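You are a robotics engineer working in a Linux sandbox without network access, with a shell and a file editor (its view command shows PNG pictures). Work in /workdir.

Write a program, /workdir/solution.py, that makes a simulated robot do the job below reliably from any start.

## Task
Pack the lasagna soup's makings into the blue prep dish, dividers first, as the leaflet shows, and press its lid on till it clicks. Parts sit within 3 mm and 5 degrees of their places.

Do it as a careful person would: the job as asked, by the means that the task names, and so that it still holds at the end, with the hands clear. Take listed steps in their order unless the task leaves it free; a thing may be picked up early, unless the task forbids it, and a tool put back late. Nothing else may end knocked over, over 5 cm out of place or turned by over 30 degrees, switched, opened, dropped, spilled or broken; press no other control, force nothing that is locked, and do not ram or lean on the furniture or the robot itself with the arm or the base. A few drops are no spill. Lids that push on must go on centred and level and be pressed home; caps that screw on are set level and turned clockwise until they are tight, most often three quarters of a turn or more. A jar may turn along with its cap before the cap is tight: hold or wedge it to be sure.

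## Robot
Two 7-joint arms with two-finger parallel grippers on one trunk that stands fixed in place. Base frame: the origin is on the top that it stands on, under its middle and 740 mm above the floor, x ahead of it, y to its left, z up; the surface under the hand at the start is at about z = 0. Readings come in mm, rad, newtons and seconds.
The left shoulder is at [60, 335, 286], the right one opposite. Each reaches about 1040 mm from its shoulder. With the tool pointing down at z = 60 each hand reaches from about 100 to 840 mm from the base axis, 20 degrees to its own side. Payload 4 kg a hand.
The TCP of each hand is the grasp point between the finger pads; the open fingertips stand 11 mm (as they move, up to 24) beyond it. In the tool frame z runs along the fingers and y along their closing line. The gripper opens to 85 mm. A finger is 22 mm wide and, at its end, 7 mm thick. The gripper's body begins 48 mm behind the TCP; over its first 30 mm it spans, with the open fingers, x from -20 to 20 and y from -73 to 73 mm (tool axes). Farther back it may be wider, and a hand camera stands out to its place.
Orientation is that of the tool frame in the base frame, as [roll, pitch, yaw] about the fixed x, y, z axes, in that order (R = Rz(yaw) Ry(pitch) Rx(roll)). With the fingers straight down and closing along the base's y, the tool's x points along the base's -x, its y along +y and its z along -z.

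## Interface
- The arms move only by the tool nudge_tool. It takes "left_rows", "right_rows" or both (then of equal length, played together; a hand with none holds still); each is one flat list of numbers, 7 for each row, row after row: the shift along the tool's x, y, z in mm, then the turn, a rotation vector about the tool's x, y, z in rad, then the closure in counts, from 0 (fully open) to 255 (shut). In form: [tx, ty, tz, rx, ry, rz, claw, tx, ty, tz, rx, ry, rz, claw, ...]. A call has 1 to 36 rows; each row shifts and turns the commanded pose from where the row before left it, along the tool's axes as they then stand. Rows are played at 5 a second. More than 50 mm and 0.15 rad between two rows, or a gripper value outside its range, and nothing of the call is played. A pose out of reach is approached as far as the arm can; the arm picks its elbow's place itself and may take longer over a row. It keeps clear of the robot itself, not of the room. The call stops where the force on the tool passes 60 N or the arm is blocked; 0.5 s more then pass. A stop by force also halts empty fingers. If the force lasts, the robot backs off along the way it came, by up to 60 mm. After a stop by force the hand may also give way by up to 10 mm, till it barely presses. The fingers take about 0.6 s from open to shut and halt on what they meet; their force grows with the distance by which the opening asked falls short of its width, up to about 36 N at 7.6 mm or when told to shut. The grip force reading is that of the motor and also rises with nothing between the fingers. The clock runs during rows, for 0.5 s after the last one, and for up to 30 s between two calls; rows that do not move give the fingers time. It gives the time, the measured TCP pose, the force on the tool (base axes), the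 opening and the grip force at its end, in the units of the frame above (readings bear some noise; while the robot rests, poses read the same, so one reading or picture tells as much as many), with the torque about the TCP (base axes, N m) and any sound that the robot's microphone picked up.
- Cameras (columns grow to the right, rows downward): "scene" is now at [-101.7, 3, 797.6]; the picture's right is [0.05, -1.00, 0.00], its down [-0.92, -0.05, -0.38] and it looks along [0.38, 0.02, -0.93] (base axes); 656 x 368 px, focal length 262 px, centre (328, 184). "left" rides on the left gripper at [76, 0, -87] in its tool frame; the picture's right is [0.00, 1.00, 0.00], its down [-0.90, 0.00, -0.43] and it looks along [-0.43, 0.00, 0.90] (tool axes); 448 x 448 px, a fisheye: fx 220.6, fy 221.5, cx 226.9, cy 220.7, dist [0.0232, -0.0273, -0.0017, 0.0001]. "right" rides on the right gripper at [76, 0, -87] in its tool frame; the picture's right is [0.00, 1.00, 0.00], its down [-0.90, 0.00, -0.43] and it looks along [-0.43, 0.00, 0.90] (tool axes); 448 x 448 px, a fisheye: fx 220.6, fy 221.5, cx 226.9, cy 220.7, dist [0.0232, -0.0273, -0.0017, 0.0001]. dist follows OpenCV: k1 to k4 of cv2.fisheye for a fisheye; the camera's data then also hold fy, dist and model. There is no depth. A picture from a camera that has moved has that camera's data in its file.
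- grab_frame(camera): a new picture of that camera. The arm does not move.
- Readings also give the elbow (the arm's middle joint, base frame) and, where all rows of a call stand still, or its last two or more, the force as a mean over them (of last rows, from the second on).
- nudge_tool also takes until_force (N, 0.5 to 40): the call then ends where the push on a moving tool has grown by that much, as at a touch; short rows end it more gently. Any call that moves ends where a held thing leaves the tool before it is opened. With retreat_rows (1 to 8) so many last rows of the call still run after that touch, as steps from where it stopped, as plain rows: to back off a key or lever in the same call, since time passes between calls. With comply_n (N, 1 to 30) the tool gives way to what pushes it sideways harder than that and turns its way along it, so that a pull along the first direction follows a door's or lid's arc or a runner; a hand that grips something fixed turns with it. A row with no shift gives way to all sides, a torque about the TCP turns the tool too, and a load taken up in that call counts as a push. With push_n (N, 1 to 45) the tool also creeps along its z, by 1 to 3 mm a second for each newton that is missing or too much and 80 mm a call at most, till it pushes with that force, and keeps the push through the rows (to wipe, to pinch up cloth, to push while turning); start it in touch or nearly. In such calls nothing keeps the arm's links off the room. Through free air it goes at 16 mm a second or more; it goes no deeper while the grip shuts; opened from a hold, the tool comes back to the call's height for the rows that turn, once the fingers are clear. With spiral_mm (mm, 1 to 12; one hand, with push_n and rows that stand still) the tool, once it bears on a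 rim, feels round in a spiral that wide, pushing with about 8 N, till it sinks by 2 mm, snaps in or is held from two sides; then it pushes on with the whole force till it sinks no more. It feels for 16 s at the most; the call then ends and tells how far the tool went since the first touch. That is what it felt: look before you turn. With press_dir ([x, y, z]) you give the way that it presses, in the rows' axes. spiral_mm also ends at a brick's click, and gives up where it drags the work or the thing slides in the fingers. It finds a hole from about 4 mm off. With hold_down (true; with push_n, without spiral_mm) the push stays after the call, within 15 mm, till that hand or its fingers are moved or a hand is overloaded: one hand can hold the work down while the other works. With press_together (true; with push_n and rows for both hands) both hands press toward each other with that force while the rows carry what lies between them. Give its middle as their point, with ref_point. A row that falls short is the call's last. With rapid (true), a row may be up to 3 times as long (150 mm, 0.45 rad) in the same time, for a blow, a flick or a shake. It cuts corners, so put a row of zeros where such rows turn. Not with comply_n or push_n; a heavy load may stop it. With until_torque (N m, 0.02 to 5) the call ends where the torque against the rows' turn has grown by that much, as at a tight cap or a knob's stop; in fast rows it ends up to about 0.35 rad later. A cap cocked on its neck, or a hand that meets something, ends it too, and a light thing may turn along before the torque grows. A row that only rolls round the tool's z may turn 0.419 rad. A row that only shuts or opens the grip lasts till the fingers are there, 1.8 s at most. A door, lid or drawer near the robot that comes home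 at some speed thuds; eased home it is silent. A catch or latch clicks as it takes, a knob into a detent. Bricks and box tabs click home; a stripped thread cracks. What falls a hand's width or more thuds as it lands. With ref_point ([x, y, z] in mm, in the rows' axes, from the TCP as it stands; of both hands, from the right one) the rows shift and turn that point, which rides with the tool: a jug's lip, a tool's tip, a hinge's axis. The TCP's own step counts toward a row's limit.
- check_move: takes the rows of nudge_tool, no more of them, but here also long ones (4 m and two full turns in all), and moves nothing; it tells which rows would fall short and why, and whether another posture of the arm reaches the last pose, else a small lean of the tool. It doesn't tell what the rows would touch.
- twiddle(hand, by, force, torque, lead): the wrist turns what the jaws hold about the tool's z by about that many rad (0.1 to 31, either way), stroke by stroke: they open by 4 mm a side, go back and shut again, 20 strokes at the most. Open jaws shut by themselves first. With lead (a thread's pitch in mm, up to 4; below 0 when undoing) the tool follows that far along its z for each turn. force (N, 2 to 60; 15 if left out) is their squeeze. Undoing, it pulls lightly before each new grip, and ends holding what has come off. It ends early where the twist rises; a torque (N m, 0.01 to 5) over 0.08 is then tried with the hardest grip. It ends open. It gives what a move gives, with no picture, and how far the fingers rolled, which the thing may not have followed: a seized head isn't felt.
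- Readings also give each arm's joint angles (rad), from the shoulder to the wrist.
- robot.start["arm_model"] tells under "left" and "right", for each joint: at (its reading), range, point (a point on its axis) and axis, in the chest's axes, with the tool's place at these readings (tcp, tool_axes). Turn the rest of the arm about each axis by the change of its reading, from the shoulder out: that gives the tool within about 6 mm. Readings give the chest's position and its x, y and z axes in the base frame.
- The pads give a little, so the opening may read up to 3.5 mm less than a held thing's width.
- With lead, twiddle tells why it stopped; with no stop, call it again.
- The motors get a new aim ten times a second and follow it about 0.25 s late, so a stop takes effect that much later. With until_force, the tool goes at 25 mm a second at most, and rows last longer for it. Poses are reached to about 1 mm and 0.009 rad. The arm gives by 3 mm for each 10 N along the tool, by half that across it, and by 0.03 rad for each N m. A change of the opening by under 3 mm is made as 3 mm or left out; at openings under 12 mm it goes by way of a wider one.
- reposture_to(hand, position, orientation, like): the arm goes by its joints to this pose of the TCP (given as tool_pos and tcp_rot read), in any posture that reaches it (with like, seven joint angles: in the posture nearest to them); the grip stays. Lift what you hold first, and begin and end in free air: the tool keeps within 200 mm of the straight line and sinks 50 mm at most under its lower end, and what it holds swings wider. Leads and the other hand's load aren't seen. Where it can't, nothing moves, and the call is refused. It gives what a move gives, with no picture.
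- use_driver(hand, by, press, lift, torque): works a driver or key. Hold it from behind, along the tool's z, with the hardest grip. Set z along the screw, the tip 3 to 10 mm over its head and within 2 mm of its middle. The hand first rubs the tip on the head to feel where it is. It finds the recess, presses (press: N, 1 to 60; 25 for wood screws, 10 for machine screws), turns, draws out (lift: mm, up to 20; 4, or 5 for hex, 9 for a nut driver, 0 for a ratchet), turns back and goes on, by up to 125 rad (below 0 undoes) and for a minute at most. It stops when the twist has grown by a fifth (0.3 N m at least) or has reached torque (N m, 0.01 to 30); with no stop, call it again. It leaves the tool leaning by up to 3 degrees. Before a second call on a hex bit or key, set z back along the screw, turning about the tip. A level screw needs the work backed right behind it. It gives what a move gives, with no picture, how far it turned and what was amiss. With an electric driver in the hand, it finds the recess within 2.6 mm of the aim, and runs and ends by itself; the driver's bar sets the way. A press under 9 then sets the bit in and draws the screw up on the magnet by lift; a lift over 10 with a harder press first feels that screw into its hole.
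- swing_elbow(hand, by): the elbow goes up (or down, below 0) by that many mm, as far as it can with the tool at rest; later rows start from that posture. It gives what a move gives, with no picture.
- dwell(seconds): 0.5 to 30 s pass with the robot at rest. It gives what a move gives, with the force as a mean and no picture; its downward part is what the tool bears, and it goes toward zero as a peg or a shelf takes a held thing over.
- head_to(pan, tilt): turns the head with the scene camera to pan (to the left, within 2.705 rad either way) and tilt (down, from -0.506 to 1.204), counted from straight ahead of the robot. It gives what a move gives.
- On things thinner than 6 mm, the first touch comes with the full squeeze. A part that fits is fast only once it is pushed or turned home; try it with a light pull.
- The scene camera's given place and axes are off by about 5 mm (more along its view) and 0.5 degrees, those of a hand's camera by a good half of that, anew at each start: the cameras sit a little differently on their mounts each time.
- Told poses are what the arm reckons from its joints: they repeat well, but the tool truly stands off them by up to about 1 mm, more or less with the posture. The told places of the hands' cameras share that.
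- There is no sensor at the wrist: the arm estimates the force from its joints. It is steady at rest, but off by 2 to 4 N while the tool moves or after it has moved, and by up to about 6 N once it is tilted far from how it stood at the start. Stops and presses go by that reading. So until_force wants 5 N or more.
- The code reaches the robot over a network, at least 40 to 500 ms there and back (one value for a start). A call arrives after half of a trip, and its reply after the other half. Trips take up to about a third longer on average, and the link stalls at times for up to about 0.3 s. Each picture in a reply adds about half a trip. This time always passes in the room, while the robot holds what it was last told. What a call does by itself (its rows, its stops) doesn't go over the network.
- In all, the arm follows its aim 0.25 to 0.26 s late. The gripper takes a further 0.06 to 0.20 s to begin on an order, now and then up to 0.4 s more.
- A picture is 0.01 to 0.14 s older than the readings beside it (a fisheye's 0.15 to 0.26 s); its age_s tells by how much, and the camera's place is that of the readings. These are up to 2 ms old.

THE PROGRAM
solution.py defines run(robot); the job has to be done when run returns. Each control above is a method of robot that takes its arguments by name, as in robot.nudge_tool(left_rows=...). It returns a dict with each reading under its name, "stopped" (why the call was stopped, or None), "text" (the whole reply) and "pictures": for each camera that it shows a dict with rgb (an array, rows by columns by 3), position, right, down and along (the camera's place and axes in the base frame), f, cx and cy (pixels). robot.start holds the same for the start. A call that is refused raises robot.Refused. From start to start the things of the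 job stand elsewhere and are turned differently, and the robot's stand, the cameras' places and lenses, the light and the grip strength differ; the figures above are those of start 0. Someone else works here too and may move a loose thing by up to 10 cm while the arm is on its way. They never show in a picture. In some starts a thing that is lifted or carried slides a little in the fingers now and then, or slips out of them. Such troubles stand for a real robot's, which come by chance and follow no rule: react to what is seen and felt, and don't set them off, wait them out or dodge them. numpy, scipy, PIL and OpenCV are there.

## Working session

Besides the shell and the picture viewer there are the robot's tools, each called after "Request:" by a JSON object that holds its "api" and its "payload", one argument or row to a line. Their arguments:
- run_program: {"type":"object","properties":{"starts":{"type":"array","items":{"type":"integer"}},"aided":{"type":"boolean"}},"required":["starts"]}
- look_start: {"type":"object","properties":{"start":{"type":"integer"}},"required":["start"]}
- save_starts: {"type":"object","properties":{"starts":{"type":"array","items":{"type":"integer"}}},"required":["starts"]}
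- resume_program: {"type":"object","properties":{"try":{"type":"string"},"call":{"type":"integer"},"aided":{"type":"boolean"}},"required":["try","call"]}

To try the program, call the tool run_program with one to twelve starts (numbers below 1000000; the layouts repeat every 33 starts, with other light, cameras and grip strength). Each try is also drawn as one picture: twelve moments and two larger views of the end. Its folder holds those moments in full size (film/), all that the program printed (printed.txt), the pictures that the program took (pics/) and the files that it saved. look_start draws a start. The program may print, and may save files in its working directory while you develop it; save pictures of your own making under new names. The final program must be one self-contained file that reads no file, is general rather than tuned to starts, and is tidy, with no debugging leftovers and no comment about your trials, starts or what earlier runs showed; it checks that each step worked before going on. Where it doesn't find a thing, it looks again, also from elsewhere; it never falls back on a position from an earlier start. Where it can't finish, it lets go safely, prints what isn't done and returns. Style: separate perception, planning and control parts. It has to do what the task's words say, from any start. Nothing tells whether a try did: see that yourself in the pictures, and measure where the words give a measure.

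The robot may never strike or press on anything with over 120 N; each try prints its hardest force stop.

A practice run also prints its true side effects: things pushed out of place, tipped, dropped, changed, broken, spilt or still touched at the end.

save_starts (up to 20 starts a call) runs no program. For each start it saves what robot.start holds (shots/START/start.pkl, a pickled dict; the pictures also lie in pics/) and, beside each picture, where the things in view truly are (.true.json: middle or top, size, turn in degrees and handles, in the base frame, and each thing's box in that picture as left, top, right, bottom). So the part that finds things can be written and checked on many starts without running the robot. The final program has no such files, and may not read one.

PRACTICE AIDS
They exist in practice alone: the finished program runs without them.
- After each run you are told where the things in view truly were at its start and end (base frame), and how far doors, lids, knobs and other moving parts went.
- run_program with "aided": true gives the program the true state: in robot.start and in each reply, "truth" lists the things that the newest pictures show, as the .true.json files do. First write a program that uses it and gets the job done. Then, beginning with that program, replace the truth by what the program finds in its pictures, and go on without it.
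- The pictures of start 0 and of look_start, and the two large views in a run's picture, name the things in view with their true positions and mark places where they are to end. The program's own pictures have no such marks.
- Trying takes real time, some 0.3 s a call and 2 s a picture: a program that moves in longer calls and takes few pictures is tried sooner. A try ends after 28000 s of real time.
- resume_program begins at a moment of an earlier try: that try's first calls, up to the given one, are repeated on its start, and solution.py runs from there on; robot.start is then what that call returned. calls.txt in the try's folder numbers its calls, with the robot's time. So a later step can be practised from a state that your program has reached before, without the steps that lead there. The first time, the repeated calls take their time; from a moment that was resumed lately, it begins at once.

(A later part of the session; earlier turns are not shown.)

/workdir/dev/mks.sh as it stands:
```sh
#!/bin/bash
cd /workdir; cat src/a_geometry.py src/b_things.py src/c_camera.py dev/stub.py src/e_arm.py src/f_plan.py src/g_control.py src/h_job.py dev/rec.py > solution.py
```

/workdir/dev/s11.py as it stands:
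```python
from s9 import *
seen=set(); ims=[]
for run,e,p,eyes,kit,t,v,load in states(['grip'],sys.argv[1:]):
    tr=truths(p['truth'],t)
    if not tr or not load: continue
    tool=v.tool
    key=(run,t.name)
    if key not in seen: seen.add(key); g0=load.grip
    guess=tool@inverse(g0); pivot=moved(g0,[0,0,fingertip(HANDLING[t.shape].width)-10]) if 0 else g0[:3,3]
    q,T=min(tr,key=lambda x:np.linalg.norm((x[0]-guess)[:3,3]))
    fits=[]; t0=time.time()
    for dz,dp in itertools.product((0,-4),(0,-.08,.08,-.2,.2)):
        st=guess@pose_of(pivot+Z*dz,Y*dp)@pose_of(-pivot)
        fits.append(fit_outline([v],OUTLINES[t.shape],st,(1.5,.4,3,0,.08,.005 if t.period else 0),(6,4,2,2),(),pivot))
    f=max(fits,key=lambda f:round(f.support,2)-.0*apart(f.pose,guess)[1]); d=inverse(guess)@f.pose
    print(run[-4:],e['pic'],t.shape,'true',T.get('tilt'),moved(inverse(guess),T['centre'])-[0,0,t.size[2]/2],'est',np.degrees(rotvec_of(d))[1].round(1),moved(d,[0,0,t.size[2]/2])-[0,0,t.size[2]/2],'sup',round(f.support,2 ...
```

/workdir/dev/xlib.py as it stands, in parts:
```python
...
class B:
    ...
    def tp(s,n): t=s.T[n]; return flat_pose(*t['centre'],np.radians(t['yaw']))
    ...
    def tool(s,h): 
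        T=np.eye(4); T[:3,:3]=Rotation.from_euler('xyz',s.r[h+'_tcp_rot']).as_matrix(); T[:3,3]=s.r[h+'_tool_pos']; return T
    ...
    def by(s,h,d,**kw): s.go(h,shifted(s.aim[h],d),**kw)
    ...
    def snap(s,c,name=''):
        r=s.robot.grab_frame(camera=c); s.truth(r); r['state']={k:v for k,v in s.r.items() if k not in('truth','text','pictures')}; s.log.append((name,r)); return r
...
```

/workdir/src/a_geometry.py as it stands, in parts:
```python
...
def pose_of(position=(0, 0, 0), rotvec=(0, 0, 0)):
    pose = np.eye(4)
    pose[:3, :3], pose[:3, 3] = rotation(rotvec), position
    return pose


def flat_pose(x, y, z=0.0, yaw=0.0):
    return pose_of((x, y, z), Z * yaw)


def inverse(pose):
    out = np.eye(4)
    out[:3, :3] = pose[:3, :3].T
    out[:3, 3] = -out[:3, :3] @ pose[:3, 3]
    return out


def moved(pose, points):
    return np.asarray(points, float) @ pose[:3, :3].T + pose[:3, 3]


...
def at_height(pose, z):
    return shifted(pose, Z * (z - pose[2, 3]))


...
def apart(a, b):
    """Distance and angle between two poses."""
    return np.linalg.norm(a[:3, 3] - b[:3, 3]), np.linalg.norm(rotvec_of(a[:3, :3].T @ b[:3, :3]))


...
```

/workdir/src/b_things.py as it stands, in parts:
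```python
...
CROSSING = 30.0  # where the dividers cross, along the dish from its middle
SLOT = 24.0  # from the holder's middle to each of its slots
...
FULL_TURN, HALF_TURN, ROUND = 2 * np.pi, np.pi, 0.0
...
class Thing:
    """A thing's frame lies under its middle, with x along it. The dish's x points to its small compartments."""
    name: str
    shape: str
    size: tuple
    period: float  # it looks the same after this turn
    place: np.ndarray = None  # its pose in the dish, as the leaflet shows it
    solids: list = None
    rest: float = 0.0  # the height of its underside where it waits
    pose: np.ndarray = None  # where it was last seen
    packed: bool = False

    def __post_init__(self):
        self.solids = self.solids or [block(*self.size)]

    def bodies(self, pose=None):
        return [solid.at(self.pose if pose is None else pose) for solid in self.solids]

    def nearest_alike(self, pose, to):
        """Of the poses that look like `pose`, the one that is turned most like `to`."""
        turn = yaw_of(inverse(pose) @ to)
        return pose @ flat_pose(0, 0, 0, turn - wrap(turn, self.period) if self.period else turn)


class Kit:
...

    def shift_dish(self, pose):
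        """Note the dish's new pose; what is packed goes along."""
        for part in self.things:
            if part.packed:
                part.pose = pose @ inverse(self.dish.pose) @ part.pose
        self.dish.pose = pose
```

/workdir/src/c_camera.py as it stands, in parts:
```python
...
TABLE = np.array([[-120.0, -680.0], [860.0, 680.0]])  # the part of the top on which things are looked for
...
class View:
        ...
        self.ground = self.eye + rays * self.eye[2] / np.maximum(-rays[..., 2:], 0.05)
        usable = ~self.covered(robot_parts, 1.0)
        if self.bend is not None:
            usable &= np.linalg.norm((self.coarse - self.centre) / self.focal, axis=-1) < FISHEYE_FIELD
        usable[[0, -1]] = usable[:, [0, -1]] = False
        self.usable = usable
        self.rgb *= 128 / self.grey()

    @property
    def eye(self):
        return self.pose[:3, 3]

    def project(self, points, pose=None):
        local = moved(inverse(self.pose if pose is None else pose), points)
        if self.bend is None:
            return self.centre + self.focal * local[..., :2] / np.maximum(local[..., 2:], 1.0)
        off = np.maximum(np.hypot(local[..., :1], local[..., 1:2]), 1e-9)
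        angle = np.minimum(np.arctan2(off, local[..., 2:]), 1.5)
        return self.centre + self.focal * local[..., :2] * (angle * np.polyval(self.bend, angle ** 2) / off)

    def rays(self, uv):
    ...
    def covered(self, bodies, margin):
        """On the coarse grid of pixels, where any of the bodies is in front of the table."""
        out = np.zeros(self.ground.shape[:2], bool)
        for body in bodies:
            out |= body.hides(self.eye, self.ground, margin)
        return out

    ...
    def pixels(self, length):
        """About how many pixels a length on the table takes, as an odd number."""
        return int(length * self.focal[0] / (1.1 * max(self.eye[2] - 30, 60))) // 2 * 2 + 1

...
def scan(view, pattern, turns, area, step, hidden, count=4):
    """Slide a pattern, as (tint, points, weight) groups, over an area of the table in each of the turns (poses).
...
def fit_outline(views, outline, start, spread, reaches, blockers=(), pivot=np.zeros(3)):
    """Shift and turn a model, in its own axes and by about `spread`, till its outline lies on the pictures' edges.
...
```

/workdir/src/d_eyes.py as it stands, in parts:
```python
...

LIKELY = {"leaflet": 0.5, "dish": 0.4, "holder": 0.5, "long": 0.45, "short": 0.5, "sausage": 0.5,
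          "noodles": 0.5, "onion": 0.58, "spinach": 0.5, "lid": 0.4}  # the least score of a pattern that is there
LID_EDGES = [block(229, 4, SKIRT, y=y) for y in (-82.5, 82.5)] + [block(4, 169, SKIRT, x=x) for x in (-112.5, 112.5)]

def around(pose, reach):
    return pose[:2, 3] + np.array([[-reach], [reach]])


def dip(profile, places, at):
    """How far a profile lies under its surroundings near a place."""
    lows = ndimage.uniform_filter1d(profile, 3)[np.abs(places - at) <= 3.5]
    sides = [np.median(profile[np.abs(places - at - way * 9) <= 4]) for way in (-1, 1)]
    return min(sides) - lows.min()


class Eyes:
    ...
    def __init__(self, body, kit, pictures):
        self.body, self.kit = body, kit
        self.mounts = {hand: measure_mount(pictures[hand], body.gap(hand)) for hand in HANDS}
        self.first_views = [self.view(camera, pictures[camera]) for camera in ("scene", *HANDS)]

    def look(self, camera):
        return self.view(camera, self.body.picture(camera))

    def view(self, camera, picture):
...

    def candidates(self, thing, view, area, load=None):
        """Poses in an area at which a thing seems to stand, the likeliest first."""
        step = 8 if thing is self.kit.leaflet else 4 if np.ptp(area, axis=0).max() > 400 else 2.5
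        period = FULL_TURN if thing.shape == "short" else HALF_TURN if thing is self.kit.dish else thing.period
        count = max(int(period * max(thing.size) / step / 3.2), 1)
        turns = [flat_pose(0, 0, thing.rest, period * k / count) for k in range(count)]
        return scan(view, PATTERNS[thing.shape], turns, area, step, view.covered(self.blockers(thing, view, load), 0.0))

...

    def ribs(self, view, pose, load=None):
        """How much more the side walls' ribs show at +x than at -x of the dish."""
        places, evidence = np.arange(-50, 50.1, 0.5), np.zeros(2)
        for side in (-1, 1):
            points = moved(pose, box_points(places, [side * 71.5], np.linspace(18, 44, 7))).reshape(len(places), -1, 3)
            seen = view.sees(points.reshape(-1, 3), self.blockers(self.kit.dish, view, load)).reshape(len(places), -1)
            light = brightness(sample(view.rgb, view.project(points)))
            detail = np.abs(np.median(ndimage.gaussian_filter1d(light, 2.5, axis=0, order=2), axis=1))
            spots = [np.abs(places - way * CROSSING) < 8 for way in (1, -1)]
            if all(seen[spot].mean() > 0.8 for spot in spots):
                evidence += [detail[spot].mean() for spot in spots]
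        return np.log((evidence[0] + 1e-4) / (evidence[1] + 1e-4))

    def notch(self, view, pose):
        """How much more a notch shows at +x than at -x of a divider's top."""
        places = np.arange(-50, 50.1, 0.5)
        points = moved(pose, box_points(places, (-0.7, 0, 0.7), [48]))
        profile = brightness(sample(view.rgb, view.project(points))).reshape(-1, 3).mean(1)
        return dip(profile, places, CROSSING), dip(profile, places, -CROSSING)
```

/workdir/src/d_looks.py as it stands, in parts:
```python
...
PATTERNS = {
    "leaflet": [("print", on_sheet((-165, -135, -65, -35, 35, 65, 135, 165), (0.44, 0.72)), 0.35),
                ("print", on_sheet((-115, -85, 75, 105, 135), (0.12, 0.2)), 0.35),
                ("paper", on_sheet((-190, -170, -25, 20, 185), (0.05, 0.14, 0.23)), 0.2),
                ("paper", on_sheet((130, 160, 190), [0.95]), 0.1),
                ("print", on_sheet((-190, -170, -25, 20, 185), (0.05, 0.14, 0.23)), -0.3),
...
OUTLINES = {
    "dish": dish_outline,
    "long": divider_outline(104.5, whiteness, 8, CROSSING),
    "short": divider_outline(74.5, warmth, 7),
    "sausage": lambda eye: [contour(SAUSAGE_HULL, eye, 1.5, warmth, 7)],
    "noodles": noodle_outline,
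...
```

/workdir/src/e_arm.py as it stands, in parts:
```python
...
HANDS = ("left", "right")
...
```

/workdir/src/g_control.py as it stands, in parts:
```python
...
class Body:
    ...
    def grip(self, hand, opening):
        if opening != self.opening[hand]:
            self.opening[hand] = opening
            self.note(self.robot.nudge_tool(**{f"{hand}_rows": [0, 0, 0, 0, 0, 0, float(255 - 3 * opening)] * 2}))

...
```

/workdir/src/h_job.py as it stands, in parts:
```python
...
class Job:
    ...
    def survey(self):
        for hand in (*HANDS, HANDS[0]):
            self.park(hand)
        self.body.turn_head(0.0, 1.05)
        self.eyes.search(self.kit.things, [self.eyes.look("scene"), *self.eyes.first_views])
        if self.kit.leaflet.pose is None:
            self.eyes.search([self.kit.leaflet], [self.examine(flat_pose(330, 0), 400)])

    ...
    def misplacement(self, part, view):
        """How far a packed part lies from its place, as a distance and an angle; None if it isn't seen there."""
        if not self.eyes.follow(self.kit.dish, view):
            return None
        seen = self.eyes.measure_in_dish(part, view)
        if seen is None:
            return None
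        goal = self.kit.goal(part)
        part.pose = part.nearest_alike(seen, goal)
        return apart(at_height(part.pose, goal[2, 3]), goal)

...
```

```bash
cd /workdir/dev; sed -i 's/(1.5,.4,3,0,.08,.005 if t.period else 0)/(2,.7,3,0,.08,(.05 if t.shape=="lid" else .005) if t.period else 0)/; s/(0,-.08,.08,-.2,.2)/(0,-.1,.1)/' s11.py; python s11.py sausage noodles onion spinach lid | awk 'NR%2==1' | sort -s -k3,3 | cut -c1-170
```

```text
art0 41 lid true 0 [-0.35  0.35  0.04] est 0.1 [-0.6   0.1  -0.55] sup 0.86 0.86 seen 0.58 spr [0.2  0.21] 0.2 0.0 -1.0
art8 41 lid true 4 [-1.74  0.42 -0.96] est 3.9 [ 1.73  3.07 -2.43] sup 0.51 0.48 seen 0.66 spr [0.21 0.24] 0.2 0.0 -1.0
art0 25 noodles true 0 [-0.46 -0.09 -0.11] est -0.4 [ 0.83 -0.74 -3.12] sup 0.75 0.75 seen 0.82 spr [0.16 0.24] 0.3 0.0 -1.0
art8 25 noodles true 1 [-0.27  0.08 -0.91] est -0.3 [ 1.35 -0.15 -3.49] sup 0.78 0.77 seen 0.84 spr [0.19 0.3 ] 0.3 -20.0 -1.0
art0 30 onion true 0 [-0.03 -0.62 -0.37] est -0.2 [ 0.88 -0.07 -1.49] sup 0.83 0.83 seen 0.72 spr [0.43 0.79] 0.9 0.0 -1.0
art8 30 onion true 0 [-0.31  0.41  0.23] est -0.1 [ 0.48 -0.07 -0.64] sup 0.93 0.92 seen 0.72 spr [0.29 0.7 ] 0.7 0.0 -1.0
art0 15 sausage true 1 [-0.07 -0.02 -1.07] est -0.6 [-0.9  -0.21 -1.19] sup 0.99 0.98 seen 0.74 spr [0.2 0.5] 0.6 0.0 -1.0
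art0 20 sausage true 1 [-0.5  -0.16 -0.57] est -3.0 [-0.21 -0.3  -3.17] sup 0.86 0.84 seen 0.75 spr [0.25 0.78] 0.9 0.0 -1.0
art8 15 sausage true 4 [ 0.99 -0.84  0.53] est 0.7 [0.58 0.1  0.6 ] sup 0.97 0.97 seen 0.74 spr [0.19 0.48] 0.6 0.0 -1.0
art8 20 sausage true 0 [ 0.4  -1.13 -0.37] est -3.0 [ 0.53 -0.04 -3.22] sup 0.9 0.88 seen 0.78 spr [0.23 0.59] 0.7 0.0 -1.0
t101 15 sausage true 5 [ 0.18 -0.14 -1.38] est 0.6 [-0.26 -0.04 -0.49] sup 1.0 1.0 seen 0.63 spr [0.25 0.56] 0.6 0.0 -1.0
t101 17 sausage true 17 [ 0.66 -0.44 -1.24] est 0.7 [-0.23 -0.03 -0.43] sup 1.0 1.0 seen 0.63 spr [0.28 0.55] 0.6 0.0 -1.0
t101 19 sausage true 28 [ 0.84  0.23 -1.48] est 2.1 [-0.24 -0.13 -1.32] sup 0.81 0.8 seen 0.63 spr [0.3  0.55] 0.7 0.0 -1.0
t101 21 sausage true 39 [ 0.01 -0.03 -1.03] est 0.8 [ 0.08 -0.09 -0.92] sup 0.85 0.84 seen 0.63 spr [0.28 0.55] 0.7 0.0 -1.0
t101 25 sausage true 11 [ 0.76 -0.56 -0.63] est 0.7 [-0.18 -0.05  0.  ] sup 1.0 1.0 seen 0.63 spr [0.26 0.58] 0.6 0.0 -1.0
t101 27 sausage true 23 [ 0.88  0.01 -1.18] est 0.4 [ 0.03 -0.16 -1.36] sup 0.98 0.96 seen 0.63 spr [0.29 0.59] 0.7 0.0 -1.0
t101 29 sausage true 34 [ 0.41  0.22 -1.53] est 1.5 [ 0.19 -0.16 -1.75] sup 0.81 0.72 seen 0.63 spr [0.29 0.56] 0.7 0.0 -1.0
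t101 33 sausage true 6 [-0.14  0.01 -0.65] est 0.2 [-0.45 -0.04 -0.19] sup 1.0 0.99 seen 0.63 spr [0.27 0.56] 0.6 0.0 -1.0
t101 35 sausage true 17 [ 0.21 -0.24 -0.97] est 0.3 [-0.5   0.03 -0.07] sup 1.0 1.0 seen 0.63 spr [0.26 0.55] 0.6 0.0 -1.0
t101 37 sausage true 28 [ 0.23 -0.47 -0.37] est 1.5 [-0.45 -0.11 -1.1 ] sup 0.84 0.84 seen 0.63 spr [0.29 0.54] 0.7 0.0 -1.0
t101 39 sausage true 39 [-0.05 -0.11 -0.39] est 0.2 [-0.05 -0.14 -1.25] sup 0.88 0.88 seen 0.62 spr [0.27 0.58] 0.7 0.0 -1.0
t101 43 sausage true 11 [ 0.41  0.02 -0.54] est 0.4 [-0.34 -0.03 -0.19] sup 1.0 1.0 seen 0.63 spr [0.26 0.56] 0.6 0.0 -1.0
t101 45 sausage true 23 [ 0.65 -0.11 -0.61] est 1.1 [-0.36 -0.09 -0.74] sup 0.94 0.94 seen 0.63 spr [0.29 0.56] 0.7 0.0 -1.0
t101 47 sausage true 34 [ 0.5  -0.32 -0.49] est 5.0 [-0.57 -0.13 -2.76] sup 0.77 0.75 seen 0.63 spr [0.24 0.56] 0.6 0.0 -1.0
t101 51 sausage true 6 [ 0.43  0.42 -0.2 ] est 0.1 [ 0.05 -0.06 -0.28] sup 0.99 0.98 seen 0.63 spr [0.27 0.59] 0.7 0.0 -1.0
t101 53 sausage true 17 [ 0.13 -0.1  -0.47] est 0.5 [0.05 0.03 0.  ] sup 1.0 1.0 seen 0.63 spr [0.28 0.55] 0.6 0.0 -1.0
t101 55 sausage true 28 [ 0.62 -0.31 -0.08] est 0.6 [ 0.2  -0.11 -1.52] sup 0.82 0.81 seen 0.63 spr [0.3  0.63] 0.8 0.0 -1.0
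t101 57 sausage true 40 [ 0.38  0.46 -1.06] est -0.1 [ 0.55 -0.14 -1.15] sup 0.89 0.85 seen 0.62 spr [0.29 0.58] 0.7 0.0 -1.0
t102 16 sausage true 11 [-0.38 -0.14 -0.91] est 0.5 [-0.32 -0.15  0.42] sup 1.0 1.0 seen 0.61 spr [0.24 0.51] 0.6 0.0 -1.0
t102 18 sausage true 23 [ 0.27 -0.02 -0.48] est 0.5 [-0.14 -0.23 -0.12] sup 0.96 0.96 seen 0.63 spr [0.25 0.57] 0.6 0.0 -1.0
t102 20 sausage true 34 [ 0.19  0.15 -0.49] est -0.7 [ 0.24  0.05 -1.73] sup 0.69 0.69 seen 0.61 spr [0.28 0.67] 0.8 0.0 -1.0
t102 24 sausage true 6 [-0.23  0.54 -0.45] est 0.5 [-0.96 -0.18  0.52] sup 1.0 1.0 seen 0.61 spr [0.25 0.52] 0.6 0.0 -1.0
t102 26 sausage true 17 [-0.93 -0.47  0.05] est 0.7 [-0.72 -0.15  0.13] sup 1.0 1.0 seen 0.61 spr [0.25 0.53] 0.6 0.0 -1.0
t102 28 sausage true 29 [-0.19 -0.24 -0.57] est -0.3 [-0.27 -0.18 -1.04] sup 0.94 0.93 seen 0.61 spr [0.3  0.62] 0.7 0.0 -1.0
t102 30 sausage true 40 [-0.85  0.04 -0.72] est -0.2 [-0.07 -0.11 -0.84] sup 0.69 0.68 seen 0.61 spr [0.31 0.63] 0.7 0.0 -1.0
t102 34 sausage true 11 [ 0.59  0.25 -0.9 ] est 1.1 [-0.2  -0.21 -0.24] sup 0.99 0.99 seen 0.63 spr [0.25 0.55] 0.6 0.0 -1.0
t102 36 sausage true 22 [-0.19  0.37 -1.05] est 0.8 [ 0.19 -0.26 -0.57] sup 0.98 0.97 seen 0.63 spr [0.23 0.58] 0.6 0.0 -1.0
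t102 38 sausage true 34 [-0.03 -0.51 -0.82] est -0.9 [ 0.6   0.03 -2.26] sup 0.71 0.69 seen 0.61 spr [0.33 0.67] 0.8 0.0 -1.0
t102 42 sausage true 5 [ 0.09  0.41 -0.57] est 0.8 [-0.49 -0.09  0.62] sup 1.0 1.0 seen 0.61 spr [0.24 0.51] 0.6 0.0 -1.0
t102 44 sausage true 17 [-0.31  0.25 -0.33] est 1.1 [-0.43 -0.2   0.55] sup 0.97 0.97 seen 0.62 spr [0.25 0.53] 0.6 0.0 -1.0
t102 46 sausage true 28 [ 0.09 -0.05 -0.58] est 1.2 [-0.03 -0.16  0.01] sup 0.93 0.93 seen 0.61 spr [0.25 0.57] 0.6 0.0 -1.0
t102 48 sausage true 40 [-0.6   0.44 -0.86] est -0.1 [ 0.57 -0.01 -1.3 ] sup 0.72 0.71 seen 0.6 spr [0.27 0.61] 0.7 0.0 -1.0
t102 52 sausage true 12 [ 0.11 -0.43 -1.54] est 0.6 [-0.11 -0.12 -0.17] sup 1.0 1.0 seen 0.62 spr [0.24 0.51] 0.6 0.0 -1.0
t102 54 sausage true 23 [ 0.51  0.41 -0.83] est 0.7 [ 0.06 -0.16 -0.42] sup 0.97 0.97 seen 0.63 spr [0.25 0.57] 0.6 0.0 -1.0
t102 56 sausage true 34 [ 0.46 -0.35 -0.95] est -1.5 [ 0.59  0.13 -2.47] sup 0.7 0.68 seen 0.61 spr [0.33 0.65] 0.8 0.0 -1.0
t102 60 sausage true 6 [ 0.05  0.4  -0.97] est 0.5 [-0.23 -0.08  0.07] sup 0.99 0.98 seen 0.61 spr [0.27 0.53] 0.6 0.0 -1.0
t102 62 sausage true 17 [ 0.39  0.28 -0.63] est 1.2 [-0.08 -0.04  0.22] sup 1.0 1.0 seen 0.61 spr [0.24 0.53] 0.6 0.0 -1.0
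t102 64 sausage true 28 [-0.17  0.8  -0.45] est 0.5 [ 0.13 -0.09 -0.77] sup 0.92 0.92 seen 0.62 spr [0.25 0.6 ] 0.7 0.0 -1.0
t102 66 sausage true 39 [ 0.44  0.41 -0.59] est -0.3 [ 0.77  0.   -1.51] sup 0.73 0.71 seen 0.61 spr [0.29 0.65] 0.7 0.0 -1.0
t103 24 sausage true 12 [-0.81  0.13 -1.14] est 0.0 [-0.62 -0.06 -0.6 ] sup 0.99 0.98 seen 0.63 spr [0.28 0.54] 0.6 0.0 -1.0
t103 26 sausage true 23 [-0.33 -0.69 -0.75] est 1.2 [-0.48  0.04 -0.18] sup 0.95 0.95 seen 0.63 spr [0.29 0.54] 0.6 0.0 -1.0
t103 28 sausage true 35 [-0.37  0.27 -0.61] est -0.2 [-0.25  0.08 -1.21] sup 0.92 0.91 seen 0.64 spr [0.29 0.66] 0.7 0.0 -1.0
t103 33 sausage true 5 [-0.07  0.33 -0.86] est 4.2 [-1.01  0.55  2.96] sup 0.83 0.81 seen 0.6 spr [0.28 0.61] 0.6 0.0 -1.0
t103 35 sausage true 17 [-0.39  0.14 -0.92] est -0.0 [ 0.38  0.02 -1.47] sup 0.99 0.99 seen 0.64 spr [0.27 0.6 ] 0.7 0.0 -1.0
t103 37 sausage true 28 [-0.08  0.62 -0.68] est -0.4 [ 0.65 -0.2  -1.31] sup 0.72 0.72 seen 0.63 spr [0.44 0.65] 0.8 0.0 -1.0
t103 39 sausage true 40 [-0.64  0.39 -1.23] est 2.5 [ 0.21 -0.11 -0.61] sup 0.41 0.41 seen 0.62 spr [0.49 1.14] 1.3 0.0 -1.0
t105 25 sausage true 11 [ 0.58 -0.86 -0.69] est 0.7 [0.62 0.07 0.39] sup 0.99 0.99 seen 0.62 spr [0.23 0.5 ] 0.6 0.0 -1.0
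t105 27 sausage true 22 [ 1.22 -0.33 -0.72] est 1.5 [ 0.8  -0.09 -0.19] sup 0.9 0.9 seen 0.64 spr [0.24 0.54] 0.6 0.0 -1.0
t105 29 sausage true 34 [ 0.97  0.18 -0.36] est 1.4 [ 1.3  -0.1  -0.45] sup 0.82 0.81 seen 0.63 spr [0.28 0.63] 0.7 0.0 -1.0
t105 34 sausage true 6 [ 1.04  0.67 -0.88] est 0.8 [ 0.32 -0.01  0.8 ] sup 1.0 1.0 seen 0.64 spr [0.25 0.52] 0.6 0.0 -1.0
t105 36 sausage true 18 [ 0.4   0.1  -0.93] est 1.0 [ 0.   -0.05  1.3 ] sup 0.98 0.97 seen 0.64 spr [0.28 0.54] 0.6 0.0 -1.0
t105 38 sausage true 29 [ 1.15  0.56 -0.87] est 3.9 [ 0.3   0.21 -1.51] sup 0.81 0.8 seen 0.63 spr [0.27 0.63] 0.7 0.0 -1.0
t105 40 sausage true 41 [ 0.71 -0.14 -0.28] est 1.3 [ 0.6  -0.15  1.05] sup 0.76 0.76 seen 0.64 spr [0.25 0.54] 0.6 0.0 -1.0
t105 45 sausage true 12 [ 1.09 -0.88 -0.49] est 0.9 [0.31 0.04 0.58] sup 1.0 1.0 seen 0.63 spr [0.24 0.51] 0.6 0.0 -1.0
t105 47 sausage true 23 [ 0.59 -0.47 -0.52] est 1.8 [ 0.4  -0.1   0.31] sup 0.91 0.89 seen 0.64 spr [0.23 0.55] 0.6 0.0 -1.0
t105 49 sausage true 34 [ 0.43 -0.81 -0.9 ] est 1.3 [ 0.61 -0.08 -0.34] sup 0.84 0.83 seen 0.64 spr [0.32 0.82] 0.9 0.0 -1.0
art0 35 spinach true 0 [-0.17 -0.4   0.13] est 1.2 [ 0.15 -0.14  0.13] sup 0.97 0.97 seen 0.77 spr [0.6 0.3] 0.8 0.0 -1.0
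art8 35 spinach true 0 [-0.47  0.31  0.63] est 1.0 [ 0.61 -0.09  0.85] sup 1.0 1.0 seen 0.75 spr [0.65 0.3 ] 0.9 0.0 -1.0
```

```bash
cd /workdir; python - <<'E'
s=open('src/d_eyes.py').read()
s=s.replace('"holder": 0.5,','"holder": 0.62,')
s=s.replace('''        self.first_views = [self.view(camera, pictures[camera]) for camera in ("scene", *HANDS)]
''','''        self.first_views = [self.view(camera, pictures[camera]) for camera in ("scene", *HANDS)]
        self.refuted = []  # (thing, pose) where a closer look showed nothing
''')
i=s.index("    def candidates(")
s=s[:i]+'''    def candidates(self, thing, view, area, load=None, height=None):
        """(score, pose) for the places in an area at which a thing seems to stand, the likeliest first."""
        step = 8 if thing is self.kit.leaflet else 4 if np.ptp(area, axis=0).max() > 400 else 2.5
        period = FULL_TURN if thing.shape == "short" else HALF_TURN if thing is self.kit.dish else thing.period
        count = max(int(period * max(thing.size) / step / 3.2), 1)
        turns = [flat_pose(0, 0, thing.rest if height is None else height, period * k / count) for k in range(count)]
        return scan(view, PATTERNS[thing.shape], turns, area, step, view.covered(self.blockers(thing, view, load), 0.0))

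    def fit(self, thing, view, guess, blockers=(), loose=4.0):
        """The thing's outline, fitted level and at about the height of the guess."""
        turn = 3 * loose / max(thing.size) if thing.period else 0
        reach = np.clip(1.2 * view.pixels(loose), 3, 10)
        starts = [guess @ pose_of(X * along) for along in ((0, -5, 5) if thing.is_divider and loose > 3 else [0])]
        fits = [fit_outline([view], OUTLINES[thing.shape], start, (loose, loose, 0.3 if thing.is_divider else 1.5, 0, 0, turn),
                            (reach, reach * 0.7, 3, 2), blockers) for start in starts]
        fit = max(fits, key=lambda fit: fit.support)
        return replace(fit, pose=at_height(fit.pose, guess[2, 3])) if abs(fit.pose[2, 3] - guess[2, 3]) < 2.5 else fit

    def search(self, things, views):
        """Look for things all over the table; tells whether all were found."""
        kit, found = self.kit, []
        for thing in things:
            taken = [pose for doubt, pose in self.refuted if doubt.shape == thing.shape] \\
                + [twin.pose for twin in kit.twins(thing) if twin.pose is not None and (twin in found or twin not in things)]
            options = [(score * (1 if view is views[0] else 0.9), pose) for view in views
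                       for score, pose in self.candidates(thing, view, TABLE)
                       if score > LIKELY[thing.shape] and all(apart(pose, place)[0] > 30 for place in taken)]
            if options:
                kit.note(thing, max(options, key=lambda option: option[0])[1])
                found.append(thing)
        return len(found) == len(things)

    def follow(self, thing, view, load=None):
        """Measure a thing anew, near where it was seen; tells whether it is there."""
        blockers, last = self.blockers(thing, view, load), thing.pose
        if thing is self.kit.dish:
            fits = [self.fit(thing, view, last, blockers)]
            if fits[0].support < 0.93:
                fits += [self.fit(thing, view, pose, blockers, 8)
                         for score, pose in self.candidates(thing, view, around(last, 130), load)[:2] if score > 0.2]
            fits = sorted([fit for fit in fits if fit.seen > 0.15], key=lambda fit: -fit.support)
        else:
            poses = [pose for score, pose in self.candidates(thing, view, around(last, 130), load) if score > LIKELY[thing.shape]]
            fits = sorted([self.fit(thing, view, pose, blockers) for pose in poses], key=lambda fit: apart(fit.pose, last)[0])
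        poses = [fit.pose for fit in fits if fit.support > SUPPORTED]
        if not poses:
            self.refuted.append((thing, last))
            return False
        self.kit.note(thing, poses[0])
        for twin in self.kit.twins(thing):
            others = [pose for pose in (*poses, twin.pose, last) if pose is not None and apart(pose, thing.pose)[0] > 24]
            twin.pose = others[0] if others else None
        return True

    def orient(self, thing, view):
        """Settle which way round a thing stands, where that matters; tells whether the picture shows it."""
        if thing.period != FULL_TURN or thing.sided and thing is self.kit.dish:
            return True
        evidence = self.ribs(view, thing.pose) / 0.3 if thing is self.kit.dish else self.notch(view, thing.pose) / 0.12
        if abs(evidence) > 1:
            thing.pose, thing.sided = thing.pose @ flat_pose(0, 0, 0, np.pi * (evidence < 0)), True
        return abs(evidence) > 1

    def measure(self, thing, view, guess):
        """The pose of a thing that is expected at `guess`, or None."""
        fit = self.fit(thing, view, guess, self.blockers(thing, view), 3.0)
        return fit.pose if fit.support > SUPPORTED else None

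    def measure_in_dish(self, part, view):
        """The pose of a part in or on the dish, or None."""
        goal, blockers = self.kit.goal(part), self.blockers(part, view)
        fits = [self.fit(part, view, goal, blockers, 3.0)]
        if fits[0].support < 0.85 and not part.is_divider:
            fits += [self.fit(part, view, pose, blockers) for score, pose in
                     self.candidates(part, view, around(goal, 80), height=goal[2, 3])[:2] if score > 0.4]
        fit = max(fits, key=lambda fit: fit.support)
        return fit.pose if fit.support > SUPPORTED and fit.seen > 0.15 else None

    def measure_grip(self, part, view, grip):
        """The tool's pose in the frame of the part that it holds, or None. The part may have slid between the pads."""
        guess, pivot, knob = view.tool @ inverse(grip), grip[:3, 3], part is self.kit.lid

        def fit(start, spread, reaches):
            return fit_outline([view], OUTLINES[part.shape], start, spread, reaches, pivot=pivot)
        best = fit(guess, (2, 0.7, 0.1, 0, 0, 0.03 if knob else 0.005), (6, 4, 2, 2))
        if best.support < 0.93 and not part.is_divider:
            starts = [guess @ pose_of(pivot - Z * drop, (0, pitch, yaw)) @ pose_of(-pivot) for drop in (0, 4)
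                      for pitch in (0, -0.08, 0.08, -0.2, 0.2) for yaw in ((0, -0.06, 0.06) if knob else [0])]
            slid = max((fit(start, (2, 0.7, 3, 0.02 * knob, 0.08, 0.05 if knob else 0.005), (8, 5, 3, 2, 2)) for start in starts),
                       key=lambda fit: fit.support)
            best = slid if slid.support > best.support + 0.1 else best
        return inverse(best.pose) @ view.tool if best.support > 0.45 else None

'''+s[s.index("    def ribs("):]
s=s.replace("return dip(profile, places, CROSSING), dip(profile, places, -CROSSING)","return dip(profile, places, CROSSING) - dip(profile, places, -CROSSING)")
s=s.replace('LID_EDGES =','SUPPORTED = 0.6  # the least share of an outline that lies on edges where the thing is there\nLID_EDGES =')
open('src/d_eyes.py','w').write(s)

s=open('src/b_things.py').read()
s=s.replace('''    packed: bool = False

''','''    sided: bool = False  # whether it is known which way round it stands
    packed: bool = False

''').replace('''    def bodies(self''','''    @property
    def is_divider(self):
        return self.shape in ("long", "short")

    def bodies(self''')
s=s[:s.index("    def shift_dish")]+'''    def twins(self, thing):
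        return [part for part in self.parts if part.shape == thing.shape and part is not thing and not part.packed]

    def note(self, thing, pose):
        """Note where a thing is seen. What is packed goes along with the dish."""
        if thing is self.dish and thing.pose is not None:
            pose = replace(thing, period=HALF_TURN).nearest_alike(pose, thing.pose)
            for part in self.things:
                if part.packed:
                    part.pose = pose @ inverse(thing.pose) @ part.pose
        if thing is self.holder:
            for divider, side in zip(self.parts, (SLOT, -SLOT)):
                divider.pose = pose @ flat_pose(0, side, divider.rest)
        thing.pose = pose
'''
open('src/b_things.py','w').write(s)
s=open('src/h_job.py').read()
s=s.replace('''        self.eyes.search(self.kit.things, [self.eyes.look("scene"), *self.eyes.first_views])''','''        self.eyes.search([thing for thing in self.kit.things if not thing.is_divider], [self.eyes.look("scene"), *self.eyes.first_views])''')
s=s.replace('''        if not self.eyes.follow(self.kit.dish, view):
            return None''','''        if part is not self.kit.lid and not self.eyes.follow(self.kit.dish, view):
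            return None''')
open('src/h_job.py','w').write(s)
E
cat > dev/mk.sh <<'E'
#!/bin/bash
# usage: mk.sh [extra dev files...]  (no args: with recorder;  "final": clean)
cd /workdir
S="src/a_geometry.py src/b_things.py src/c_camera.py src/d_looks.py src/d_eyes.py src/e_arm.py src/f_plan.py src/g_control.py src/h_job.py"
if [ "$1" = final ]; then cat $S > solution.py; else cat $S dev/rec.py "$@" > solution.py; fi
python -c "import ast,sys; ast.parse(open('solution.py').read())" && python -m pyflakes solution.py 2>/dev/null | head; wc -l solution.py
E
chmod +x dev/mk.sh; cat >> dev/rec.py <<'E'
def _log(name):
    f=getattr(Eyes,name)
    def g(self,thing,view,*a,**k):
        r=f(self,thing,view,*a,**k)
        REC.events.append(dict(kind=name,name=getattr(thing,'name',None),pic=len(REC.pics)-1,args=[x for x in a if isinstance(x,np.ndarray)],result=r,pose=None if getattr(thing,'pose',None) is None else thing.pose.copy()))
        if r is None or r is False: print('   eyes',name,getattr(thing,'name',''),'->',r,'pic',len(REC.pics)-1)
        return r
    setattr(Eyes,name,g)
for _n in('search','follow','orient','measure','measure_in_dish','measure_grip'): _log(_n)
E
dev/mk.sh
```

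```text
1680 solution.py
```

Request:
{"api": "run_program", "payload": {
  "starts": [0],
  "aided": true
}}

```text
start 0: the program ran to its end; ended at 357 s after 213 calls; force stops 0; side effects: none; picture: runs/025_start0/film.png
truly, at the start (base frame, mm): prep dish middle [432.0, -75.0, 29.0], turned -76.0 degrees; long divider middle [186.0, -227.0, 30.0], turned -100.0 degrees; short divider middle [138.0, -219.0, 30.0], turned -100.0 degrees; browned sausage middle [441.0, 355.0, 19.0], turned -52.0 degrees; browned sausage middle [482.0, 384.0, 19.0], turned -57.0 degrees; lasagna noodle bundle middle [269.0, 196.0, 13.0], turned -39.0 degrees; onion tub middle [205.0, 11.0, 21.0], turned 68.0 degrees; spinach tub middle [500.0, 192.0, 21.0], turned 180.0 degrees; dish lid middle [501.0, -392.0, 17.0], turned -34.0 degrees; leaflet middle [700.0, 17.0, 133.0], turned -94.0 degrees; oblong plate middle [461.0, 370.0, 6.0], turned -55.0 degrees; divider holder middle [162.0, -223.0, 10.0], turned -100.0 degrees
truly, at the end (base frame, mm): prep dish middle [432.0, -75.0, 29.0], turned -76.0 degrees; long divider middle [432.0, -75.0, 30.0], turned -76.0 degrees; short divider middle [440.0, -104.0, 30.0], turned 14.0 degrees; browned sausage middle [476.0, -27.0, 20.0], turned -76.0 degrees; browned sausage middle [444.0, -33.0, 20.0], turned -76.0 degrees; lasagna noodle bundle middle [386.0, -47.0, 19.0], turned -76.0 degrees; onion tub middle [485.0, -132.0, 27.0], turned 7.0 degrees; spinach tub middle [412.0, -150.0, 27.0], turned 89.0 degrees; dish lid middle [432.0, -75.0, 68.0], turned -76.0 degrees; leaflet middle [700.0, 17.0, 133.0], turned -94.0 degrees; divider holder middle [162.0, -223.0, 10.0], turned -100.0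 degrees
long divider placed [1.29 0.  ]
short divider placed [0.06 0.01]
first sausage placed [2.12 0.  ]
second sausage placed [1.16 0.  ]
noodle bundle placed [0.74 0.  ]
onion tub placed [1.55 0.  ]
spinach tub placed [1.76 0.  ]
long divider placed [0.6 0. ]
short divider placed [0.65 0.  ]
first sausage placed [1.4  0.01]
second sausage placed [1.41 0.  ]
noodle bundle placed [0.82 0.01]
onion tub placed [0.74 0.  ]
spinach tub placed [1.57 0.  ]
heard [] [-0.3, -2.2, 3.2]
   heard snap call 208
lid placed [0.37 0.  ]
All is packed and the lid is on.
cpu 18 pics 43
```

```bash
cd /workdir; ls runs/025_start0 runs/025_start0/film | head -40; sed -n 14,50p runs/025_start0/calls.txt | cut -c1-150; cat dev/xlib.py | head -50
```

```text
runs/025_start0:
calls.txt
film
film.png
pics
printed.txt
rec.pkl
solution.py

runs/025_start0/film:
00_0s.png
01_18s.png
02_44s.png
03_63s.png
04_92s.png
05_109s.png
06_139s.png
07_167s.png
08_209s.png
09_245s.png
10_305s.png
11_357s.png
14 36.8 s nudge_tool
15 37.0 s check_move
16 38.3 s dwell
17 38.5 s grab_frame
18 40.3 s nudge_tool
19 44.5 s nudge_tool
20 44.7 s grab_frame
21 46.1 s nudge_tool
22 47.6 s nudge_tool
23 49.8 s nudge_tool
24 52.0 s reposture_to
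25 53.3 s dwell
26 53.5 s grab_frame
27 54.9 s nudge_tool
28 56.7 s nudge_tool
29 57.9 s dwell
30 58.2 s grab_frame
31 59.6 s nudge_tool
32 63.1 s nudge_tool
33 65.1 s nudge_tool
34 67.2 s nudge_tool
35 68.9 s nudge_tool
36 69.2 s grab_frame
37 71.0 s nudge_tool
38 73.5 s reposture_to
39 75.2 s nudge_tool
40 75.5 s check_move
41 76.7 s dwell
42 76.9 s grab_frame
43 78.5 s nudge_tool
44 82.7 s nudge_tool
45 82.9 s grab_frame
46 84.7 s nudge_tool
47 86.8 s nudge_tool
48 92.0 s reposture_to
49 93.3 s dwell
50 93.6 s grab_frame
import pickle
np.set_printoptions(precision=2,suppress=True,linewidth=170)
def dark(c): return -np.log(c.mean(-1)+8)
def tipz(g): return 11+np.sqrt(57.5**2-(37-(85-g)/2)**2)-44
def down(yaw,pitch=0,roll=0): return pose_of((0,0,0),Z*yaw)@pose_of((0,0,0),X*roll)@pose_of((0,0,0),-Y*pitch)@np.diag([-1.,1,-1,1])
def P(x,y,z,yaw=0,pitch=0,roll=0): return shifted(down(yaw,pitch,roll),(x,y,z))
class B:
    def __init__(s,robot):
        s.robot=robot; s.r=robot.start; s.log=[]; s.T={}; s.truth(robot.start); s.trace=[]
        s.r=s.r if 'left_tool_pos' in s.r else robot.dwell(seconds=0.5); s.aim={h:s.tool(h) for h in ('left','right')}; s.claw={h:255-3*min(s.r[h+'_finger_gap'],85) for h in s.aim}
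    def truth(s,r):
        seen={}
        for t in r.get('truth',[]):
            n=t['name']; seen[n]=seen.get(n,0)+1
            s.T[n+('2' if seen[n]>1 else '')]=t
    def tp(s,n): t=s.T[n]; return flat_pose(*t['centre'],np.radians(t['yaw']))
    def show(s,*names):
        D=inverse(at_height(s.tp('prep dish'),0))
        for n in names:
            t=s.T[n]; print('   TRUTH',n,t['centre'],t['yaw'],'tilt',t['tilt'],t['foot_top_z'],'in dish',moved(D,t['centre']).round(1),t['yaw']-s.T['prep dish']['yaw'])
    def tool(s,h): 
        T=np.eye(4); T[:3,:3]=Rotation.from_euler('xyz',s.r[h+'_tcp_rot']).as_matrix(); T[:3,3]=s.r[h+'_tool_pos']; return T
    def go(s,h,T,gap=None,step=40,still=1,tag='',turn=None,quiet=False,**kw):
        if gap is not None: s.claw[h]=float(np.clip(255-3*gap,0,255))
        A=s.aim[h]; rv=rotvec_of(A[:3,:3].T@T[:3,:3]); d=T[:3,3]-A[:3,3]
        if turn is not None and np.sign((A[:3,:3]@rv)[2])!=turn: rv=rv*(1-2*np.pi/np.linalg.norm(rv))
        n=max(1,int(np.ceil(np.linalg.norm(d)/step)),int(np.ceil(np.linalg.norm(rv)/.14))); rows=[]; R=A[:3,:3]
        for i in range(n): rows.append([*(R.T@d/n),*(rv/n),s.claw[h]]); R=R@rotation(rv/n)
        rows+=[[0]*6+[s.claw[h]]]*still
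        while rows:
            s.r=s.robot.nudge_tool(**{h+'_rows':[float(x) for r in rows[:36] for x in r]},**kw); rows=rows[36:]
        s.truth(s.r); M=s.tool(h); s.aim[h]=T
        if s.r['stopped'] or 'push_n' in kw or 'comply_n' in kw or apart(M,T)[0]>8: s.aim[h]=M
        s.trace.append({k:v for k,v in s.r.items() if k not in('truth','text','pictures')})
        extra={k:v for k,v in s.r.items() if not k.startswith(('left_','right_','chest','head','truth','text','pict','time','stopped')) and 'allow' not in k}
        if not quiet: print(tag,h[0],M[:3,3].round(1),'err',(M[:3,3]-T[:3,3]).round(1),np.round(rotvec_of(M[:3,:3]@T[:3,:3].T)*1000).astype(int),'F',s.r[h+'_contact_force'],'gap',s.r[h+'_finger_gap'],s.r[h+'_gripper_force'],s.r['stopped'] or '',extra or '')
    def by(s,h,d,**kw): s.go(h,shifted(s.aim[h],d),**kw)
    def grip(s,h,gap,**kw): s.go(h,s.aim[h],gap=gap,still=3,**kw)
    def snap(s,c,name=''):
        r=s.robot.grab_frame(camera=c); s.truth(r); r['state']={k:v for k,v in s.r.items() if k not in('truth','text','pictures')}; s.log.append((name,r)); return r
    def save(s): pickle.dump(s.log,open('log.pkl','wb')); pickle.dump(s.trace,open('trace.pkl','wb'))
WIN={'left':(-0.6,5.4),'right':(-5.4,0.6)}
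def yawin(h,T):
    lo=WIN[h][0]; return (yaw_of(T)-lo)%(2*np.pi)+lo
def fly(b,h,T,**kw):
    d=yawin(h,T)-yawin(h,b.aim[h]); b.go(h,T,turn=np.sign(d) if abs(d)>2 else None,**kw)
def arms(r):
    chest=pose_of(r['chest position'],rotvec_of(np.array(r['chest axes']).T))
    return {h:Arm(r['arm_model'][h],chest) for h in HANDS}
def rep(b,h,T,tw=0.,tag='rep',quiet=False):
```

View /workdir/runs/025_start0/film.png

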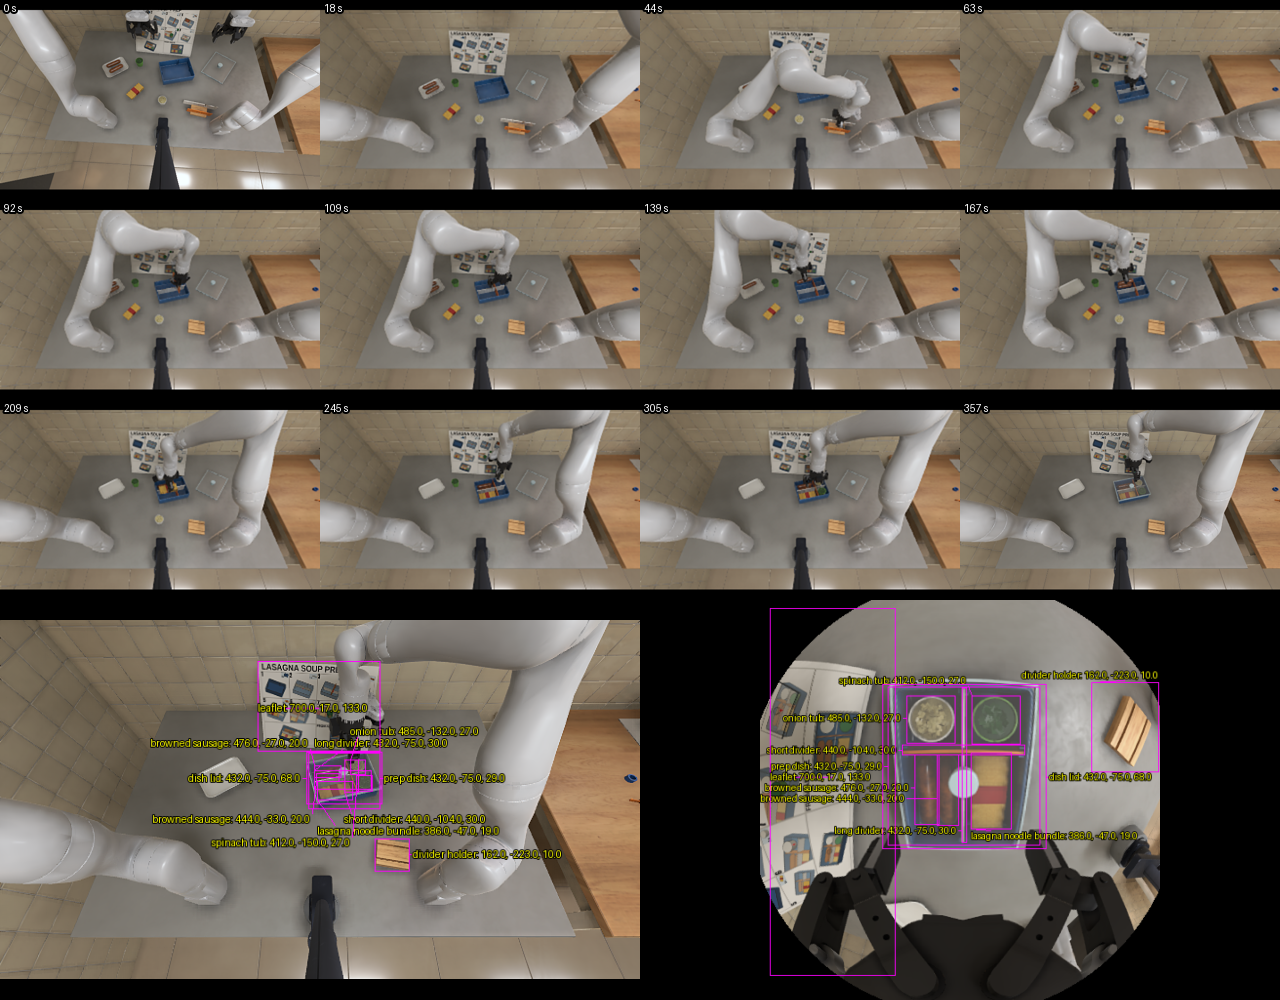

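```bash
cd /workdir; cat > dev/x10.py <<'E'
def run(robot):
    b=B(robot); h='left'; n=NAME
    b.claw[h]=255
    def rel():
        b.snap(h); D=at_height(b.tp('prep dish'),0); t=b.T[n]; return D,moved(inverse(D),t['centre']),t['tilt']
    D,c,_=rel(); T0=b.tool(h); R0=inverse(D)@T0
    def put(off,z):
        for k in range(2):
            D,c,t=rel(); b.by(h,D[:3,:3]@(np.array([*(HOME+off),z+24])-c),quiet=True,step=10)
        return rel()
    for off in OFFS:
        D0,c,t=put(np.array(off,float),62); out=[]
        for dz in STEPS:
            b.by(h,-Z*dz,quiet=True,step=2); D,c2,t2=rel()
            out.append(f"z{c2[2]-24:.0f} t{t2} {(c2[:2]-HOME).round(1)} d{(inverse(D0)@D)[:2,3].round(1)} F{b.r[h+'_contact_force'][2]:.0f}")
            if t2>1: break
        print(off,(c[:2]-HOME).round(1),' | '.join(out))
        b.by(h,Z*(b.tool(h)[2,3]*-1+T0[2,3]+8),quiet=True,step=10)
        if t2>0:
            D,c,t=put(SIDE,68); b.by(h,-Z*25,until_force=15,step=3,quiet=True); D2,c2,t2=rel(); print('   square',t,'->',t2,'z',round(c2[2]-24,1),'tcp',b.tool(h)[2,3].round(1),b.r[h+'_contact_force'],'dish',(inverse(D)@D2)[:2,3].round(1))
            b.by(h,Z*12,quiet=True)
E
cat > /tmp/p.py <<'E'
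NAME='long divider'; HOME=np.zeros(2); SIDE=np.array([0,77.5]); STEPS=(6,4,4,4)
OFFS=[(0,0),(0,.6),(0,-1),(0,1.4),(0,-1.8),(0,2.3),(0,-3),(.5,0),(-.8,0),(1.1,0),(-1.5,0),(2,0)]
E
cat src/a_geometry.py dev/xlib.py /tmp/p.py dev/x10.py > solution.py
```

```text
(no output)
```

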